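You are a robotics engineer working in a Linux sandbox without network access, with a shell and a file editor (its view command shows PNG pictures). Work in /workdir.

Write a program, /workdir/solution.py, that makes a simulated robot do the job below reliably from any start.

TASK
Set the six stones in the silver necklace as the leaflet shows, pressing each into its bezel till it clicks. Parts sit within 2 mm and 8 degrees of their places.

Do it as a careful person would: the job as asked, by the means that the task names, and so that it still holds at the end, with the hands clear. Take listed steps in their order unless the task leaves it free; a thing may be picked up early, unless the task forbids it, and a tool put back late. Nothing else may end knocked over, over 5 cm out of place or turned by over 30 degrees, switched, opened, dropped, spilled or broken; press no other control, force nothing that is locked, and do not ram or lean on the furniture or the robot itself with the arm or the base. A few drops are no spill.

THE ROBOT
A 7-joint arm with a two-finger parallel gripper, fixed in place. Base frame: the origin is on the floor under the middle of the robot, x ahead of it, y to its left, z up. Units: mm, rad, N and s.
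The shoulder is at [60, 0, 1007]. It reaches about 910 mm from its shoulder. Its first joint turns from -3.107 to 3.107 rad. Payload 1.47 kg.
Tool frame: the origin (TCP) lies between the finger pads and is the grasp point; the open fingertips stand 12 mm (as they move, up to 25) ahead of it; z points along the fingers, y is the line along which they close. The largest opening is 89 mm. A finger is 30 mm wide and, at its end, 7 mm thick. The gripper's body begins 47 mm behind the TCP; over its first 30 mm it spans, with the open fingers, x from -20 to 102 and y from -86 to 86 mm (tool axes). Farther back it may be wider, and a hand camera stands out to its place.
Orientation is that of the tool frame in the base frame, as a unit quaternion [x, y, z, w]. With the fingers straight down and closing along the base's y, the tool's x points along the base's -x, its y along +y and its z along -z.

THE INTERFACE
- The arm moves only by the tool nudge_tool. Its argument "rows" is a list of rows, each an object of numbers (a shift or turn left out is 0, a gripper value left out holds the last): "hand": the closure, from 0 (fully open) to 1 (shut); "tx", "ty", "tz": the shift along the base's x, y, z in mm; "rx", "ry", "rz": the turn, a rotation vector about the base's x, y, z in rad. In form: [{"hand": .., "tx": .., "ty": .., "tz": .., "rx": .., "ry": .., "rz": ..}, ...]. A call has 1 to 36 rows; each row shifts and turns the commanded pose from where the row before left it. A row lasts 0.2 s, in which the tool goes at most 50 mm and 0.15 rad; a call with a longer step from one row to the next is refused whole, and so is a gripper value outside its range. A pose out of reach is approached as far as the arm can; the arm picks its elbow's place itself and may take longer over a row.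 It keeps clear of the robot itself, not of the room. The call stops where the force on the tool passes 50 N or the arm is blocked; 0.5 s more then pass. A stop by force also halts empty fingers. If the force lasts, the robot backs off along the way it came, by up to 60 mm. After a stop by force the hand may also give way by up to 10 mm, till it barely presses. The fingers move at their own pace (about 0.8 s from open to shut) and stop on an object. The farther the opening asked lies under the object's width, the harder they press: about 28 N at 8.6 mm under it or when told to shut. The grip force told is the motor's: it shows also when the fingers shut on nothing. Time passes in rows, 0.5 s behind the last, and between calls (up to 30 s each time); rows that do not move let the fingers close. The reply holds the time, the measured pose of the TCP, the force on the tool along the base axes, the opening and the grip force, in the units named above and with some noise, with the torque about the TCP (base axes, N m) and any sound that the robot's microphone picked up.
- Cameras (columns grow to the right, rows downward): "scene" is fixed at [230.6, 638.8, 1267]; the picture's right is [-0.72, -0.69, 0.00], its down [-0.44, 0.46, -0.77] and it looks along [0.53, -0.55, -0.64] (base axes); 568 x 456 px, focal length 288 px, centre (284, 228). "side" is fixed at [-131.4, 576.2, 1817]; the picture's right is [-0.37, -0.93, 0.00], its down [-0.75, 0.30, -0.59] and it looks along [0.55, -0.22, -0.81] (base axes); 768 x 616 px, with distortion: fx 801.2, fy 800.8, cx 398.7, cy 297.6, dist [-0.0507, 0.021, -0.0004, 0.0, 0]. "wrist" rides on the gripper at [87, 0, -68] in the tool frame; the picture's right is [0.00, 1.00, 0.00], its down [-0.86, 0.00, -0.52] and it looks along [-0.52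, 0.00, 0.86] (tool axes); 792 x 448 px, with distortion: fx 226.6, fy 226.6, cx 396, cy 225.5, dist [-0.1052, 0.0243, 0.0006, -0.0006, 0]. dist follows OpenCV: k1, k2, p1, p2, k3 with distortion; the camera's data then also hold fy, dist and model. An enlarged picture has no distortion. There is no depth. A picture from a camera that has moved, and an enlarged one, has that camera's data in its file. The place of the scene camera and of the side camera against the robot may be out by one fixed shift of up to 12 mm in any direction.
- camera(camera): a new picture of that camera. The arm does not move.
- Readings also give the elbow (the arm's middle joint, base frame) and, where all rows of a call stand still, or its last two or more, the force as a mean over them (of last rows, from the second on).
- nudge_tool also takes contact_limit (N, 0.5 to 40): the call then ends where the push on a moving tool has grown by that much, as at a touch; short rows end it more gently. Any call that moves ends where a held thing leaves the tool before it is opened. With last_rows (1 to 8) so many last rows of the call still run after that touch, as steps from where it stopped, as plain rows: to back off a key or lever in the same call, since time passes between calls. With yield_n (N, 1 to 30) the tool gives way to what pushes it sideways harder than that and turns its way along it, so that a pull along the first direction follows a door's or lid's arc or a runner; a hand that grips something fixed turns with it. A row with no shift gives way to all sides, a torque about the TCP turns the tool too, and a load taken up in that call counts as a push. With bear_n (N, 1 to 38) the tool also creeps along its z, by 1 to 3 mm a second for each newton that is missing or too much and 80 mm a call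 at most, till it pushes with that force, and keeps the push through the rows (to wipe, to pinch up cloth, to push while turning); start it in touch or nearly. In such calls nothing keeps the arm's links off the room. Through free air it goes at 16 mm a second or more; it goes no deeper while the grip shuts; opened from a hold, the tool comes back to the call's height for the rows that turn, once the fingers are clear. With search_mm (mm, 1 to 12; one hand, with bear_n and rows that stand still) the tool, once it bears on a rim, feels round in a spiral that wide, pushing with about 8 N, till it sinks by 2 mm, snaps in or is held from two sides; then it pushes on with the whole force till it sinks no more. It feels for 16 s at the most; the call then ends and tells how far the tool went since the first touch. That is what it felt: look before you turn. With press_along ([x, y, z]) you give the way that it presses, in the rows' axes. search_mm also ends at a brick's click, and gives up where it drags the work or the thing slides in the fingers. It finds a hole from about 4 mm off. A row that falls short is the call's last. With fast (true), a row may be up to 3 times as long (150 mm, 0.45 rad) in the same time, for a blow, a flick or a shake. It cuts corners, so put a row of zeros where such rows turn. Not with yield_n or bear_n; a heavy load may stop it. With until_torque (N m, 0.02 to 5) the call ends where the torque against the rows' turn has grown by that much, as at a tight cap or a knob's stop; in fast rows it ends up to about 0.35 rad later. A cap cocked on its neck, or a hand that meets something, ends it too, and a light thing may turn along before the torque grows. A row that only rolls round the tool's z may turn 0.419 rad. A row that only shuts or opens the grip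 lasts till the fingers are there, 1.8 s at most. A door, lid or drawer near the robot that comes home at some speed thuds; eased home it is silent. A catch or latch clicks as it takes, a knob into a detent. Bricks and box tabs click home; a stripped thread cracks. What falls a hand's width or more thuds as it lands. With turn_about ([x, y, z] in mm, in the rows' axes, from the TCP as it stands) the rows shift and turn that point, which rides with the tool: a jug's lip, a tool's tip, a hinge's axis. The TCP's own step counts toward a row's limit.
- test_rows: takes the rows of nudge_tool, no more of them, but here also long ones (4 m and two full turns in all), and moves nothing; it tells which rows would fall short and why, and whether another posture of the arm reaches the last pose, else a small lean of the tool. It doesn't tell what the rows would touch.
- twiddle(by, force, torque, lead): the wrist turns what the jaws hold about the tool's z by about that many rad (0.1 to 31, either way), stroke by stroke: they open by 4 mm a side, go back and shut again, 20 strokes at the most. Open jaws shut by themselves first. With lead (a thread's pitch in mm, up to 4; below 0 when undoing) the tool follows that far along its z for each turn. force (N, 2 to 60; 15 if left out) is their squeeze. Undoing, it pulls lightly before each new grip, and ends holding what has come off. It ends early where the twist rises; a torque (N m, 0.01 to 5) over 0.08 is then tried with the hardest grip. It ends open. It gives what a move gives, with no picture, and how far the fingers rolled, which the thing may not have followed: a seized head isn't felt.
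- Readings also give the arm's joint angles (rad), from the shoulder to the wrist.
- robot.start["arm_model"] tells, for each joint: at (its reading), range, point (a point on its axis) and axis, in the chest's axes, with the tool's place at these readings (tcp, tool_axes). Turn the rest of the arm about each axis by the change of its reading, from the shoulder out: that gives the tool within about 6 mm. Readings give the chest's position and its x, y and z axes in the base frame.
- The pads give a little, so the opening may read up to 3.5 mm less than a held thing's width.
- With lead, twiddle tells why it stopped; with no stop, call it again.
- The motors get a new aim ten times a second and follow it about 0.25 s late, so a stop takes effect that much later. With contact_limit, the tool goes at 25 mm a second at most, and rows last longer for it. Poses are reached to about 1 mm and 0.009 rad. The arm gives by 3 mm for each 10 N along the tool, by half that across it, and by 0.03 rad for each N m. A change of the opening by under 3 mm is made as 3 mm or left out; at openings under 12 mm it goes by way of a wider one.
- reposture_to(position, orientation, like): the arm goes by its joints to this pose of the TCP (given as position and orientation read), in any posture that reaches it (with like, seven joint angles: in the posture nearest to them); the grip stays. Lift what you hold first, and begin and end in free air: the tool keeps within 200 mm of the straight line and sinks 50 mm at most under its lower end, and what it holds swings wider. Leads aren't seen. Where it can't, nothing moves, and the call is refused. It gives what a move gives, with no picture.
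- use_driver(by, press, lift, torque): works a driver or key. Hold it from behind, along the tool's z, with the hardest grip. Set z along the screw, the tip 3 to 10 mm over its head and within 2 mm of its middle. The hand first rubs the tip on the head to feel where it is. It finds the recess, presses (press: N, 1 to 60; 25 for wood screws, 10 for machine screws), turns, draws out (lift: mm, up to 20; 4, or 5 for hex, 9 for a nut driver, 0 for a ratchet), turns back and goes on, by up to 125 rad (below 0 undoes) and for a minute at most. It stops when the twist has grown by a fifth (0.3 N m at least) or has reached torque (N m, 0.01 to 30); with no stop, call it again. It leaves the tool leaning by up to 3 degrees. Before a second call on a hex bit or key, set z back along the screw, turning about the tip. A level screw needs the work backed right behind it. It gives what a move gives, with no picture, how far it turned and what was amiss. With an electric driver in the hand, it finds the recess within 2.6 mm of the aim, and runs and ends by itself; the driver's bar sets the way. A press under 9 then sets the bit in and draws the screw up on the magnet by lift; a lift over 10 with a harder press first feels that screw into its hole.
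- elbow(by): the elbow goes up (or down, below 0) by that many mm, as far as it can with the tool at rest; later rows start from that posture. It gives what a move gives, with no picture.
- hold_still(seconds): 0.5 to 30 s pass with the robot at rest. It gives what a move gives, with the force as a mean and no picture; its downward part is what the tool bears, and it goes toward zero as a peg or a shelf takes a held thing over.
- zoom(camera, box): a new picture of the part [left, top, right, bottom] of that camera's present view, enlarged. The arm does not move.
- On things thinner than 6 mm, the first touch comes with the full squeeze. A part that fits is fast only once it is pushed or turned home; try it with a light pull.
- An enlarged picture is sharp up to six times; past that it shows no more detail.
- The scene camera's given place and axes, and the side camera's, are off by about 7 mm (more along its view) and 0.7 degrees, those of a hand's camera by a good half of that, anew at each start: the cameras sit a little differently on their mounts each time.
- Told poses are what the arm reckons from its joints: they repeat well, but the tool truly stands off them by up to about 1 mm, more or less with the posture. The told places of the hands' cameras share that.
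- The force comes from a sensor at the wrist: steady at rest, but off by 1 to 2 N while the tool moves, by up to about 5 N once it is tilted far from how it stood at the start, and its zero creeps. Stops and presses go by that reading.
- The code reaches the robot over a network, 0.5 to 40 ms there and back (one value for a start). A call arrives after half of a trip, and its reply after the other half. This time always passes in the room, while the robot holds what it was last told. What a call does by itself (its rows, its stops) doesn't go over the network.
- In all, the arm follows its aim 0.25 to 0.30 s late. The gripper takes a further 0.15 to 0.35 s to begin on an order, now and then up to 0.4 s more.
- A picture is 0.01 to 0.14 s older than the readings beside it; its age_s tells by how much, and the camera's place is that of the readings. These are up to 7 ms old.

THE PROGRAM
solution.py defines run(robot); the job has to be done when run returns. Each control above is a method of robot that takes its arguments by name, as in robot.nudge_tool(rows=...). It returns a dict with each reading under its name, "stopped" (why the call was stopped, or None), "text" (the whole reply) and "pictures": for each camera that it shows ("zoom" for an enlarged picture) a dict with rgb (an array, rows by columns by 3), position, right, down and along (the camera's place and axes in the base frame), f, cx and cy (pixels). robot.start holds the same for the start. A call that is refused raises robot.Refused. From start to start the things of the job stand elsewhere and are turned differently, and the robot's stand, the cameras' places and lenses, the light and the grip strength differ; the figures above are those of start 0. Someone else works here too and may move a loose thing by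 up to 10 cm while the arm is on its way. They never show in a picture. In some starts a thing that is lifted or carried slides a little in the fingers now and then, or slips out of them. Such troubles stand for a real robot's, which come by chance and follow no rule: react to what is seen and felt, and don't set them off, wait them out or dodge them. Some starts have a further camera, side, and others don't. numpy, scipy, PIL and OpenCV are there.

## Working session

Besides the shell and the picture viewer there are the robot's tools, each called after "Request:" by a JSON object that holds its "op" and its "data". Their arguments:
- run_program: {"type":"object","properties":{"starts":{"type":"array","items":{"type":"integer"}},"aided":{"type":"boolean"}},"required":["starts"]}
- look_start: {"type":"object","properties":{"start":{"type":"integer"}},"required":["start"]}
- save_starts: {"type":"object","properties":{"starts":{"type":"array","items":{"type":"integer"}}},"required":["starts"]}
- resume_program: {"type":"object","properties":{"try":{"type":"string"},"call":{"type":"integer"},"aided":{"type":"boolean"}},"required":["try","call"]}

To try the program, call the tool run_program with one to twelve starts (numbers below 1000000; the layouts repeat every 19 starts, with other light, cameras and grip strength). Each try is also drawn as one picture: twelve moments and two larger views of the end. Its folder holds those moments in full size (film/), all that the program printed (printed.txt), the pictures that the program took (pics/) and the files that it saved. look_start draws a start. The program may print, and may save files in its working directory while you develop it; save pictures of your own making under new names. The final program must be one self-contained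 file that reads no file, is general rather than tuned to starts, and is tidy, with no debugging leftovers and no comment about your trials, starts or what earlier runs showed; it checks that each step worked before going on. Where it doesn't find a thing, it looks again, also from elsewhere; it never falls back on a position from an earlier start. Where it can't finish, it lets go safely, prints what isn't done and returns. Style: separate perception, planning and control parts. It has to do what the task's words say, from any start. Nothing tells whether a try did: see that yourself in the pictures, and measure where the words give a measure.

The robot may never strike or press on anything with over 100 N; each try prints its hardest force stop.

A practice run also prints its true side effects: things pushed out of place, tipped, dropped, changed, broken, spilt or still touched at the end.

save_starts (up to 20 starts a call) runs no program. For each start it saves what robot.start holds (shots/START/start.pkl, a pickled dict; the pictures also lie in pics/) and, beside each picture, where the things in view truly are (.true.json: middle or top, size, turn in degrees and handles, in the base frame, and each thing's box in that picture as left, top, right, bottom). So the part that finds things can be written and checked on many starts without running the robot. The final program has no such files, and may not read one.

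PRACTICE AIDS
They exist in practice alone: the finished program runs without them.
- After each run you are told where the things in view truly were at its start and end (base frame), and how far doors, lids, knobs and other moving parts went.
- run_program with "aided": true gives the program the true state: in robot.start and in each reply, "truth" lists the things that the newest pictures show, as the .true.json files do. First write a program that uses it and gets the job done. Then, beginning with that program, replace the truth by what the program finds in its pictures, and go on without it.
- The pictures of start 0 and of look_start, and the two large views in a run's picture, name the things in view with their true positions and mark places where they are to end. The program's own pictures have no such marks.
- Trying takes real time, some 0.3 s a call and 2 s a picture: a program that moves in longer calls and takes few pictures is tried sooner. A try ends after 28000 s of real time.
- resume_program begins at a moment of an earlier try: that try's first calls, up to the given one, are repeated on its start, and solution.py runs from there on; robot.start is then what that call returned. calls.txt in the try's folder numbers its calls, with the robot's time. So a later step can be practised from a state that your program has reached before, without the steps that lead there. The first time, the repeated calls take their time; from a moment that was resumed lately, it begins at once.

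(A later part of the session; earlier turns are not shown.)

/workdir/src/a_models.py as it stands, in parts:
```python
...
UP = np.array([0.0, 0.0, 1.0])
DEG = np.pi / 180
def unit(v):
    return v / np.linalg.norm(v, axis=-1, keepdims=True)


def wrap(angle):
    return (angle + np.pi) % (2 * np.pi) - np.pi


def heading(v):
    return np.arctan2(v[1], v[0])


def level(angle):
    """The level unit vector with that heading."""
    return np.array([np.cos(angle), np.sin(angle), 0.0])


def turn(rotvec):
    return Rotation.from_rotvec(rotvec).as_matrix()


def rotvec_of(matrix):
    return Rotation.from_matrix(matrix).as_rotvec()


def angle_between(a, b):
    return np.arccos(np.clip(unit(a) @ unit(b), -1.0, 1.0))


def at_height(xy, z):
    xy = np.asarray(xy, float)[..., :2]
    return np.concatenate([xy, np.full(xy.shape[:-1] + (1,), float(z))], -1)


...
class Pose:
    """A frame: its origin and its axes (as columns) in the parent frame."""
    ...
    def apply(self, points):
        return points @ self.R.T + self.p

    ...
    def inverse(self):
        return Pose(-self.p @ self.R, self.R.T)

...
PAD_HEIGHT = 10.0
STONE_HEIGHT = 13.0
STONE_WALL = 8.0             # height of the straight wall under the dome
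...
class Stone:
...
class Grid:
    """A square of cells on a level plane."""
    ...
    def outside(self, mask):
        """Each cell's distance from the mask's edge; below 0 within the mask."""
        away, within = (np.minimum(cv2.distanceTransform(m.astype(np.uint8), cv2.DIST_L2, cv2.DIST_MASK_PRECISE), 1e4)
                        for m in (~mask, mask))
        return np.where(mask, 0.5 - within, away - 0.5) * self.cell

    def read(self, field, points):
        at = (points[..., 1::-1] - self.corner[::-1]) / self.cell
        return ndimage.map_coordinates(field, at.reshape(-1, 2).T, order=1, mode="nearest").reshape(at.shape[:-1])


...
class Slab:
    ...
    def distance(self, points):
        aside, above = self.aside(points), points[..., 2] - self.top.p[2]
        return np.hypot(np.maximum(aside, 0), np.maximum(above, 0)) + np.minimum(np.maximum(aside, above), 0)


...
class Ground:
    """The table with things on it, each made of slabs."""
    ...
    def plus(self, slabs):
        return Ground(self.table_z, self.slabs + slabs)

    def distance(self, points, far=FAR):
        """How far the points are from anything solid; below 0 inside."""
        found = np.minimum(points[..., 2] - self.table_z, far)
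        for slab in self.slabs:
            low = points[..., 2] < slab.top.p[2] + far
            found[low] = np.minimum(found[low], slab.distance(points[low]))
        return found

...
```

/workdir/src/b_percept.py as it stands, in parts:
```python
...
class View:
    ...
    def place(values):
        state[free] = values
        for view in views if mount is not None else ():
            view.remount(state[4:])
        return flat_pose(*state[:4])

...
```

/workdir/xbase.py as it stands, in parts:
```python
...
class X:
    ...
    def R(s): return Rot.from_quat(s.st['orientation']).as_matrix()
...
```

```bash
cd /workdir && cat > src/f_plan.py <<'E'
# ======================================================================
# Planning
# ======================================================================
# A stance is a pose of the tool with its jaws closing level: the TCP's x, y and z, the heading of the
# hand's camera side, and the pitch, which lifts that side. Most functions take many stances at once.

FULL_OPENING = 88.8
FINGER_HALF = 15.0
CAMERA_PLACE = np.array([87.0, 0.0, -68.0])
CAMERA_AXES = np.array([[0.0, 1.0, 0.0], [-0.856, 0.0, -0.518], [-0.518, 0.0, 0.856]]).T


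def tool_axes(stances):
    (cos_h, cos_p), (sin_h, sin_p) = (np.moveaxis(f(stances[..., 3:]), -1, 0) for f in (np.cos, np.sin))
    return np.stack([np.stack([cos_p * cos_h, cos_p * sin_h, sin_p], -1),
                     np.stack([sin_h, -cos_h, np.zeros_like(cos_h)], -1),
                     np.stack([sin_p * cos_h, sin_p * sin_h, -cos_p], -1)], -1)


def tool_pose(stance):
    return Pose(stance[:3], tool_axes(stance))


def placed(stances, points):
    """Where points of the tool frame are in these stances."""
    return points @ np.swapaxes(tool_axes(stances), -1, -2) + stances[..., None, :3]


def stances_with(point, at, headings, pitches):
    """The stances that bring a point of the tool frame to a place."""
    angles = np.stack(np.broadcast_arrays(headings, pitches), -1)
    axes = tool_axes(np.concatenate([np.zeros(angles.shape[:-1] + (3,)), angles], -1))
    return np.concatenate([at - np.einsum("...ij,...j->...i", axes, point), angles], -1)


def raised(stances, by):
    return stances + np.array([0, 0, by, 0, 0])


def combinations_of(*choices):
    return [a.ravel() for a in np.meshgrid(*choices, indexing="ij")]


def finger_length(opening):
    """How far the fingertips stand ahead of the TCP."""
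    return np.interp(opening, (0, 20, 35, 50, 89), (24.9, 25.7, 25.0, 23.2, 12.0))


def make_hand():
    """Points on the hand as rows of x, y, z, the room that each needs, and how it moves with the jaws."""
    def part(xs, ys, zs, room, inner=0.0, outer=0.0, tip=0.0):
        return [(x, side * y, z, room, side * inner, side * outer, tip)
                for x in xs for y in ys for z in zs for side in (1, -1)]

    edge, ends, thirds = np.linspace(-FINGER_HALF, FINGER_HALF, 9), (-FINGER_HALF, FINGER_HALF), (-20, 0, 20)
    rows = part(edge, (0,), (0,), 0, inner=0.5, tip=1) + part(edge, (3.5, 7), (0,), 0, outer=0.5, tip=1)
    rows += part(ends, (0, 7), (-5,), 0, outer=0.5, tip=1) + part(ends, (0, 12.5), (-10, -18, -26), 0, outer=0.5, tip=1)
    rows += part((0,), (12.5,), (-10,), 0, outer=0.5, tip=1)
    for y, z in ((14, -10), (26, -21), (38, -32), (50, -42), (50, -60)):
        rows += part(thirds, (y,), (z,), 3, outer=0.5)
    for x, z in ((22, -48), (26, -75), (30, -100), (37, -155)):
        rows += part((-x, x), (10, 31, 52), (z,), 5)
    rows += part((77, 111), (7, 21), (-68, -101), 4) + part((50,), (10,), (-85,), 5) + part((-56,), (6, 18), (-86, -123), 4)
    return np.array(rows)


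HAND = make_hand()


def hand_points(narrowest, widest):
    """The hand's points in the tool frame, with all that the fingers sweep between two openings."""
    narrowest, widest = (np.asarray(w, float)[..., None] for w in (narrowest, widest))
    y = HAND[:, 1] + HAND[:, 4] * narrowest + HAND[:, 5] * widest
    return np.stack(np.broadcast_arrays(HAND[:, 0], y, HAND[:, 2] + HAND[:, 6] * finger_length(narrowest)), -1)


def by_cost(prior, surcharge, batch=80):
    """Yields (cost, index), cheapest first. The surcharge is worked out only where it can matter."""
    order = np.argsort(prior)[:np.isfinite(prior).sum()]
    waiting = []
    for start in range(0, len(order), batch):
        part = order[start:start + batch]
        waiting = sorted(waiting + list(zip(prior[part] + surcharge(part), part)))
        bound = prior[order[start + batch]] if start + batch < len(order) else 1e9
        while waiting and waiting[0][0] <= bound:
            yield waiting.pop(0)


class Reach:
    """Which stances the arm takes with its elbow up and its last joint clear of its stops."""
    UPPER_ARM, FOREARM, WRIST_BACK, WRIST_ASIDE, THICKNESS = 297.7, 351.2, 247.0, 76.0, 50.0

    def __init__(self, shoulder):
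        self.shoulder = shoulder

    def radius(self, places):
        return np.linalg.norm(places[..., :2] - self.shoulder[:2], axis=-1)

    def outward(self, places):
        return np.arctan2(places[..., 1] - self.shoulder[1], places[..., 0] - self.shoulder[0])

    def spin(self, stances):
        return stances[..., 3] - self.outward(stances)

    def unwound(self, stances):
        """The same poses, with the headings that the last joint comes to without a full turn."""
        stances = stances.copy()
        stances[..., 3] = self.outward(stances) + wrap(self.spin(stances))
        return stances

    def joints(self, stances):
        """The end of the hand's axis, the wrist and the elbow."""
        along = tool_axes(stances)[..., 2]
        end = wrist = stances[..., :3] - self.WRIST_BACK * along
        for _ in range(4):
            span = np.linalg.norm(wrist - self.shoulder, axis=-1, keepdims=True)
            line = (wrist - self.shoulder) / span
            ahead = np.minimum((span ** 2 + self.UPPER_ARM ** 2 - self.FOREARM ** 2) / (2 * span), self.UPPER_ARM)
            elbow = self.shoulder + ahead * line + np.sqrt(self.UPPER_ARM ** 2 - ahead ** 2) * unit(UP - line[..., 2:] * line)
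            back = elbow - wrist
            wrist = end + self.WRIST_ASIDE * unit(back - along * (back * along).sum(-1, keepdims=True))
        return end, wrist, elbow

    def allows(self, stances):
        end, wrist, elbow = self.joints(stances)
        axes = tool_axes(stances)
        aside = np.einsum("...i,...ij->...j", end - wrist, axes)
        twist = np.arctan2(aside[..., 1], aside[..., 0])
        span = np.linalg.norm(wrist - self.shoulder, axis=-1)
        straight = (unit(wrist - elbow) * axes[..., 2]).sum(-1) > np.cos(28 * DEG)
        return ((span < 641) & (self.radius(wrist) > 215) & ~straight
                & (np.abs(twist) < 152 * DEG) & (np.abs(twist - self.spin(stances)) < 75 * DEG))

    def points(self, stances):
        """Points on the undersides of the wrist and the forearm."""
        end, wrist, elbow = self.joints(stances)
        middles = [0.8 * end + 0.2 * stances[..., :3], end, wrist, 0.7 * wrist + 0.3 * elbow]
        ways = np.array([-UP] + [unit(level(i * np.pi / 4) - UP * (i % 2)) for i in range(8)])
        return np.concatenate([middle[..., None, :] + self.THICKNESS * ways for middle in middles], -2)


@dataclass
class Grip:
    """A way to take a stone."""
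    stance: np.ndarray
    width: float
    opening: float
    stone: Stone

    @cached_property
    def held(self):
        """The stone in the tool frame."""
        return Stone(self.stone.cut, tool_pose(self.stance).inverse() @ self.stone.pose)


@dataclass
class Move:
    """A stone's way from where it lies to where it is let go."""
    grip: Grip
    release: np.ndarray
    cost: float


def pinch(stone, hand_heading):
    """The two points where jaws of that heading meet a stone, and the cost of their being askew; or None."""
    across = level(hand_heading - np.pi / 2) @ stone.pose.R
    slant = np.arcsin(min(abs(across[2]), 1.0))
    if slant > 68 * DEG:
        return stone.pose.apply(np.outer((1, -1), UP) * STONE_HEIGHT / 2), 0.3 + (np.pi / 2 - slant)
    if slant > 25 * DEG:
        return None
    across, outline = unit(across[:2]), stone.cut.outline
    weights = np.exp(np.outer((1, -1), outline @ across) / 0.2)
    feet = weights @ outline / weights.sum(1, keepdims=True)
    height = (STONE_WALL * (1 + np.clip(2 * stone.pose.R[2, 2], -1, 1)) - STONE_HEIGHT) / 2
    return stone.pose.apply(at_height(feet, height)), 1.5 * slant + 0.8 * angle_between(feet[0] - feet[1], across)


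class Planner:
    """Chooses stances and routes that keep clear of what stands on the bench."""
    PITCHES = np.array([-40, -32, -24, -12, 0, 12, 24, 35, 45, 55, 63]) * DEG
    ALL_ROUND = np.arange(0, 360, 15) * DEG
    RELEASE_GAP = 6.0        # the jaws open by this much to let go
    ROUTE_ROOM = 10.0
    CEILING = 235.0          # over the table

    def __init__(self, reach, bench, without=None):
        self.reach, self.bench = reach, bench
        self.ground = bench.ground
        self.tall, self.small = (Ground(-1e4, slabs) for slabs in bench.obstacles(without))
        self.everything = self.ground.plus(self.tall.slabs + self.small.slabs)

    def body(self, stances, tool_points):
        """The points of the hand, of what it holds and of the forearm, and the room that each needs."""
        arm = self.reach.points(stances)
        room = np.r_[HAND[:, 3], np.zeros(tool_points.shape[-2] - len(HAND)), np.full(arm.shape[-2], 10.0)]
        return np.concatenate([placed(stances, tool_points), arm], -2), room

    def crowding(self, stances, narrowest, widest, extra_room=0.0):
        """A cost for coming near things; infinite where the hand would run into one."""
        points, room = self.body(stances, hand_points(narrowest, widest))
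        ground, tall, small = ((things.distance(points) - room).min(-1) - extra_room
                               for things in (self.ground, self.tall, self.small))
        cost = 0.025 * np.maximum(7 - tall, 0) ** 2 + 0.15 * np.maximum(3 - small, 0) + 0.3 * np.maximum(1.3 - ground, 0)
        return np.where((ground < 0.6) | (tall < -2), np.inf, cost)

    def effort(self, stances, start):
        """A small cost for turning the hand far; infinite out of reach."""
        cost = 0.02 * np.abs(stances[..., 3] - start[..., 3]) + 0.1 * np.maximum(np.abs(self.reach.spin(stances)) - 2.2, 0)
        return np.where(self.reach.allows(stances), cost, np.inf)

    # ---- Routes ----

    def route(self, start, goal, opening, held=None):
        """Stances that lead straight up, across as low as is clear, and straight down; or None."""
        tool_points = hand_points(opening, opening)
        if held is not None:
            tool_points = np.vstack([tool_points, held.points[::3]])
        upright = [stance * [1, 1, 1, 1, 0] for stance in (start, goal)]
        middle = np.mean(upright, 0)
        middle[:3] -= 90 * level(self.reach.outward(middle))
        for via in ([], upright, [upright[0], middle, upright[1]]):
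            path = self.lifted(spaced([start] + via + [goal], 20.0, 0.12), tool_points)
            allowed = self.reach.allows(path)
            highest = max(self.ground.table_z + self.CEILING, start[2] + 1)
            if allowed[allowed.argmax():].all() and path[:, 2].max() <= highest:
                return np.vstack([path[:1], path[:1], path, path[-1:], path[-1:], goal])
        return None

    def lifted(self, path, tool_points):
        """The path raised to the lowest arch that clears everything."""
        points, room = self.body(path, tool_points)
        room = room + self.ROUTE_ROOM
        lift = (self.everything.height(points, room) + room - points[..., 2]).max(-1)
        needed = np.maximum(path[:, 2], ndimage.maximum_filter1d(path[:, 2] + lift, 3))
        index = np.arange(len(path))
        chords = [np.interp(index, (a, b), needed[[a, b]], -np.inf, -np.inf) for a in index for b in index[a + 1:]]
        path[:, 2] = np.max(chords + [needed], 0)
        return path

    # ---- Places to look from ----

    def lookouts(self, target, height, slant, bearings, start):
        """For each bearing, the best stance that puts the camera there with the target in sight, and its cost."""
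        eye_z = self.ground.table_z + height
        found = []
        for bearing in bearings:
            eye = at_height(target + level(bearing) * np.tan(slant) * (eye_z - target[2]), eye_z)
            offsets, pitches = combinations_of(np.array([0, 35, -35, 70, -70, 110, -110, 145, -145, 180]) * DEG,
                                               np.array([0, 15, 30]) * DEG)
            stances = self.reach.unwound(stances_with(CAMERA_PLACE, eye, bearing + offsets, pitches))
            sight = (target - eye) @ tool_axes(stances) @ CAMERA_AXES
            right, down = sight[:, :2].T / np.maximum(sight[:, 2], 1e-3)
            shown = (np.abs(right) < 1.0) & (down > -0.7) & (down < np.where(np.abs(right) < 0.2, 0.3, 0.05))
            ray = target + np.linspace(0.15, 0.9, 16)[:, None] * (eye - target)
            hidden = np.maximum(14 - self.everything.distance(ray[1:]).min(), 0) / 10
            prior = np.where(shown, self.effort(stances, start) + 0.1 * np.abs(offsets) + 0.3 * pitches + hidden, np.inf)
            best = next(by_cost(prior, lambda i: self.crowding(stances[i], FULL_OPENING, FULL_OPENING, 12.0), 4), None)
            if best:
                found.append((bearing, stances[best[1]], best[0]))
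        return found

    def round_of_views(self, target, height, slant, count, start, offset=0.0):
        """Stances for a view from straight above and for views from all sides, in the order to take them."""
        bearings = self.reach.outward(target) + offset + np.arange(0, 360, 30) * DEG

        def cost(choice):
            apart = [abs(wrap(a[0] - b[0])) for a, b in itertools.combinations(choice, 2)]
            return sum(c[2] for c in choice) + np.sum(1.5 / np.array(apart))

        around = self.lookouts(target, height, slant, bearings, start)
        around = min(itertools.combinations(around, min(count, len(around))), key=cost)
        around = sorted((c[1] for c in around), key=lambda stance: stance[3])
        if around and abs(around[-1][3] - start[3]) < abs(around[0][3] - start[3]):
            around.reverse()
        above = sorted(self.lookouts(target, height, 6 * DEG, bearings[::2], start), key=lambda c: c[2])
        return [c[1] for c in above[:1]] + around

    # ---- Taking stones and letting them go ----

    def grips(self, stone, headings, pitches, shifts, depths, failed):
        """All ways to take the stone with these choices: stances, widths, openings and first costs."""
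        parts = [np.zeros((0, 8))]
        for hand_heading in headings:
            touch, skew = pinch(stone, hand_heading) or (None, None)
            if touch is None:
                continue
            across = level(hand_heading - np.pi / 2)
            extent = stone.points @ across
            width, length = np.ptp(extent), finger_length(np.ptp(extent))
            middle = touch.mean(0) + across * ((extent.max() + extent.min()) / 2 - touch.mean(0) @ across)
            pitch, shift, depth, gap = combinations_of(pitches, shifts, depths, (12.0, 5.0))
            stances = stances_with(np.stack([shift, 0 * shift, length - depth], -1), middle, hand_heading, pitch)
            on_pads = (touch - stances[:, None, :3]) @ tool_axes(stances)
            bite = np.minimum(length - on_pads[..., 2], FINGER_HALF - np.abs(on_pads[..., 0])).min(1)
            cost = skew + 0.12 * np.maximum(4 - bite, 0) + 0.006 * np.abs(shift) + 0.03 * (12 - gap)
            usable = (bite > 2.2) & (stances[:, 2] - fingers_below(pitch, width) > self.ground.table_z + 0.6)
            parts.append(np.column_stack([stances, np.full(len(gap), width), width + gap, cost])[usable])
        table = np.vstack(parts)
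        stances = self.reach.unwound(table[:, :5])
        for earlier in failed:
            table[:, 7] += 0.7 * (np.abs(stances - earlier) < [20, 20, 20, 0.4, 0.3]).all(1)
        return stances, table[:, 5], table[:, 6], table[:, 7]

    def moves(self, stone, grips, start, release_for):
        """The cheapest few moves with unlike grips."""
        stances, widths, openings, prior = grips
        moves, tried = [], set()
        for cost, i in by_cost(prior + self.effort(stances, start),
                               lambda part: self.crowding(stances[part], widths[part], openings[part])):
            kind = tuple(np.round(stances[i, 3:], 2))
            if kind not in tried:
                tried.add(kind)
                grip = Grip(stances[i], widths[i], openings[i], stone)
                moves += [Move(grip, release, cost + extra) for extra, release in release_for(grip)]
            if len(moves) >= 10 or len(tried) >= 16:
                break
        return sorted(moves, key=lambda move: move.cost)

    def setting_moves(self, stone, bezel, start, failed):
        """Ways to carry an upright stone into its bezel."""
        yaw = heading(stone.pose.R[:, 0])
        headings = [yaw + angle + side for angle in stone.cut.grip_angles for side in (np.pi / 2, -np.pi / 2)]
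        stances, widths, openings, prior = self.grips(stone, headings, np.array([0, 12, 24]) * DEG,
                                                      (0, 4, -4, 8, -8, 11.5, -11.5), (4.0, 2.8), failed)
        grips = stances, widths, openings, prior + 3 * stances[:, 4]
        return self.moves(stone, grips, start, lambda grip: self.seatings(grip, bezel, grip.stance)[:1])

    def seatings(self, grip, bezel, start):
        """The stances that lay a held stone in its bezel, as (cost, stance), cheapest first."""
        seat, count = bezel.seat(self.bench.block), bezel.cut.symmetry or 24
        turns = heading(seat.R[:, 0]) - heading(grip.stone.pose.R[:, 0]) + np.arange(count) * 2 * np.pi / count
        stances = self.reach.unwound(stances_with(grip.held.pose.p, seat.p, grip.stance[3] + turns, grip.stance[4]))
        costs = self.effort(stances, start) + self.crowding(raised(stances, 1.0), grip.width, grip.width + self.RELEASE_GAP)
        return [(costs[i], stances[i]) for i in np.argsort(costs) if np.isfinite(costs[i])]

    def turning_moves(self, stone, start, failed):
        """Ways to lay a stone down in a roomy place, as near to upright as the wrist can turn it."""
        axis = stone.pose.R[:, 2]
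        base = heading(axis) if abs(axis[2]) < 0.99 else heading(stone.pose.R[:, 0])
        stances, widths, openings, prior = self.grips(stone, base + self.ALL_ROUND, self.PITCHES,
                                                      np.arange(-12, 13, 3), (2.6, 4.0, 6.5), failed)
        held = (stone.points[::4] - stances[:, None, :3]) @ tool_axes(stances)
        hope = np.min([self.landing(stone.cut, held, axis @ tool_axes(stances), widths, pitch) for pitch in self.PITCHES], 0)
        grips = stances, widths, openings, prior + hope + 0.05 * np.abs(stances[:, 4])

        def release_for(grip):
            return list(itertools.islice(self.releases(grip, grip.stance), 1))

        return self.moves(stone, grips, start, release_for)

    @staticmethod
    def landing(cut, points, axis, width, pitch):
        """The cost of letting a stone go at that pitch: the turns that it will still need, and its fall.

        The stone's points and axis are in the tool frame.
        """
        up = np.array([np.sin(pitch), 0.0, -np.cos(pitch)])
        tilt = np.arccos(np.clip(axis @ up, -1, 1)) / DEG
        heights = points @ up
        fall = np.maximum(heights.min(-1) + fingers_below(pitch, width), 0)
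        on_end = np.maximum(np.ptp(heights, axis=-1) - cut.width(cut.grip_angles[0]), 0) * (np.abs(tilt - 90) < 30)
        return (np.interp(tilt, (0, 30, 42, 70, 90, 97, 110, 150, 170), (0, 0.15, 0.35, 0.9, 1.3, 1.8, 3.0, 3.2, 2.8))
                + 0.04 * fall + 0.04 * on_end + 0.05 * abs(pitch))

    def releases(self, grip, start):
        """Yields (cost beyond the best pitch's, stance) for laying a held stone down, cheapest first."""
        held = grip.held
        spots, spot_costs = self.roomy_spots
        landings = np.array([self.landing(held.cut, held.points, held.pose.R[:, 2], grip.width, p) for p in self.PITCHES])
        below = np.array([max(-(held.points @ [np.sin(p), 0, -np.cos(p)]).min(), fingers_below(p, grip.width))
                          for p in self.PITCHES])
        spot, headings, pitch = combinations_of(np.arange(len(spots)), self.ALL_ROUND, np.arange(len(self.PITCHES)))
        stances = self.reach.unwound(stances_with(held.pose.p, spots[spot], headings, self.PITCHES[pitch]))
        stances[:, 2] = spots[spot, 2] + below[pitch]
        sideways = np.abs(np.abs(self.reach.spin(stances)) - np.pi / 2)
        prior = (landings[pitch] - landings.min() + spot_costs[spot] + self.effort(stances, start) + 0.05 * sideways
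                 + 0.001 * np.linalg.norm(stances[:, :2] - start[:2], axis=1))
        for cost, i in by_cost(prior, lambda part: self.crowding(raised(stances[part], 1.5), grip.width, grip.width + 12), 40):
            yield cost, stances[i]

    @cached_property
    def roomy_spots(self):
        """Level places on the table or the pad with room all round, and a cost for each."""
        grid = Grid(self.bench.middle, 330, 6.0)
        heights = self.everything.height(grid.xy)
        room = np.max([-grid.outside(np.abs(heights - z) < 0.5)
                       for z in (self.ground.table_z, self.ground.table_z + PAD_HEIGHT)], 0)
        edge = -self.bench.clutter.grid.read(self.bench.clutter.grid.outside(self.bench.clutter.table), grid.xy)
        cost = (0.02 * np.maximum(55 - room, 0) + 0.03 * np.maximum(90 - edge, 0)
                + 0.004 * np.maximum(np.abs(self.reach.radius(grid.xy) - 520) - 100, 0))
        cost[room < 22] = np.inf
        spots, costs = [], []
        while len(spots) < 14 and np.isfinite(cost.min()):
            best = np.unravel_index((cost - 0.001 * room).argmin(), cost.shape)
            spots.append(at_height(grid.xy[best], heights[best]))
            costs.append(cost[best])
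            cost[np.linalg.norm(grid.xy - grid.xy[best], axis=-1) < 40] = np.inf
        return np.reshape(spots, (-1, 3)), np.array(costs)

    def poke(self, point, start):
        """The stance that puts the shut fingertips on a point, as (cost, stance), or None."""
        headings, pitches = combinations_of(start[3] + self.ALL_ROUND, np.array([0, 12, 24]) * DEG)
        tips = np.stack([-FINGER_HALF * np.sign(pitches), 0 * pitches, finger_length(0 * pitches)], -1)
        stances = self.reach.unwound(stances_with(tips, point, headings, pitches))
        best = next(by_cost(self.effort(stances, start) + 3 * pitches,
                            lambda part: self.crowding(raised(stances[part], 3.0), 0.0, 0.0), 6), None)
        return best and (best[0], stances[best[1]])


def fingers_below(pitch, opening):
    """How far the fingers' lowest corner is under the TCP."""
    return finger_length(opening) * np.cos(pitch) + FINGER_HALF * np.abs(np.sin(pitch))


def spaced(stances, step, swing):
    """The stances with more between them, so that no shift or turn is longer than these."""
    path = [stances[0]]
    for a, b in zip(stances, stances[1:]):
        count = max(np.linalg.norm((b - a)[:3]) / step, np.linalg.norm((b - a)[3:]) / swing, 1)
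        path += list(np.linspace(a, b, int(np.ceil(count)) + 1)[1:])
    return np.array(path)


E
cat > src/g_control.py <<'E'
# ======================================================================
# Control
# ======================================================================

class Setback(Exception):
    """A step did not go as planned."""


class Arm:
    """The robot's arm, gripper and hand camera. Every move starts from the measured pose."""
    SQUEEZE = 9.0            # the opening asked lies this far under a stone's width

    def __init__(self, robot):
        self.robot, self.reading = robot, robot.start
        chest = Pose(np.array(robot.start["chest position"], float), np.array(robot.start["chest axes"], float).T)
        self.reach = Reach(chest.apply(np.array(robot.start["arm_model"]["point"][1], float)))
        self.clicks = 0

    @property
    def pose(self):
        return Pose(np.array(self.reading["position"], float), Rotation.from_quat(self.reading["orientation"]).as_matrix())

    @property
    def stance(self):
        pose = self.pose
        wound = self.reach.outward(pose.p) - self.reading["joint angles"][6]
        return np.r_[pose.p, wound + wrap(heading(pose.R[:, 1]) + np.pi / 2 - wound), np.arctan2(pose.R[2, 0], -pose.R[2, 2])]

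    @property
    def opening(self):
        return self.reading["gripper_width"]

    def holds(self, width):
        return abs(self.opening - width) < 4.5 and self.reading["grip_force"] > 8.0

    def note(self, reply):
        self.reading = reply
        self.clicks += any(word in str(reply.get("heard", "")) for word in ("snap", "click"))
        return reply["stopped"]

    def nudge(self, rows, **options):
        """Runs the rows, and gives the reason if they were stopped."""
        for first in range(0, len(rows), 36):
            if self.note(self.robot.nudge_tool(rows=rows[first:first + 36], **options)):
                break
        return self.reading["stopped"]

    def rows_through(self, stances):
        poses = [self.pose] + [tool_pose(stance) for stance in stances]
        return [dict(zip(("tx", "ty", "tz", "rx", "ry", "rz"), map(float, np.r_[b.p - a.p, rotvec_of(b.R @ a.R.T)])))
                for a, b in zip(poses, poses[1:])]

    def can_follow(self, path):
        """Whether the arm would pass through all these stances."""
        picks = np.unique(np.linspace(0, len(path) - 1, 36).round().astype(int))
        return "fall short" not in self.robot.test_rows(rows=self.rows_through(path[picks]))["text"]

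    def follow(self, path, step=25.0):
        stopped = self.nudge(self.rows_through(spaced([self.stance] + list(path), step, 0.13)[1:]) + [{}])
        if stopped or np.linalg.norm(self.pose.p - path[-1][:3]) > 12:
            raise Setback(f"a move was cut short ({stopped or 'out of reach'})")

    def rise(self, by):
        self.nudge([{"tz": by / np.ceil(by / 12)}] * int(np.ceil(by / 12)) + [{}])

    def align(self, stance):
        """Takes out what the last move left of the way to a stance."""
        for _ in range(3):
            error = self.stance - stance
            if np.linalg.norm(error[:2]) < 0.2 and abs(error[2]) < 1.0 and np.abs(error[3:]).max() < 0.01:
                break
            self.nudge(self.rows_through(spaced([self.stance, stance], 10.0, 0.1)[1:]) + [{}] * 2)

    def lower(self, z, step=2.0):
        """Goes straight down to a height, but stops at a touch. Gives how far above it the tool stayed."""
        way = self.pose.p[2] - z
        count = max(int(np.ceil(way / step)), 1)
        self.nudge([{"tz": float(-way / count)}] * count + [{}], contact_limit=2.5)
        return self.pose.p[2] - z

    def open_to(self, opening):
        self.nudge([{"hand": float(np.clip(1 - opening / FULL_OPENING, 0, 1))}])

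    def grasp(self, width):
        self.open_to(width - self.SQUEEZE)
        self.nudge([{}])

    def feel_for_hole(self):
        self.nudge([{}] * 4, bear_n=6, search_mm=4, press_along=[0, 0, -1])

    def bear_down(self, force):
        self.nudge([{}] * 7, bear_n=force, press_along=[0, 0, -1])

    def raise_elbow(self):
        self.note(self.robot.elbow(by=300))

    def picture(self, camera="wrist"):
        return self.robot.camera(camera=camera)["pictures"][camera]

    def enlarged(self, box):
        return self.robot.zoom(camera="wrist", box=box)["pictures"]["zoom"]


E
git init -q . 2>/dev/null; ls src
```

```text
a_models.py
b_percept.py
c_stones.py
d_survey.py
f_plan.py
g_control.py
```

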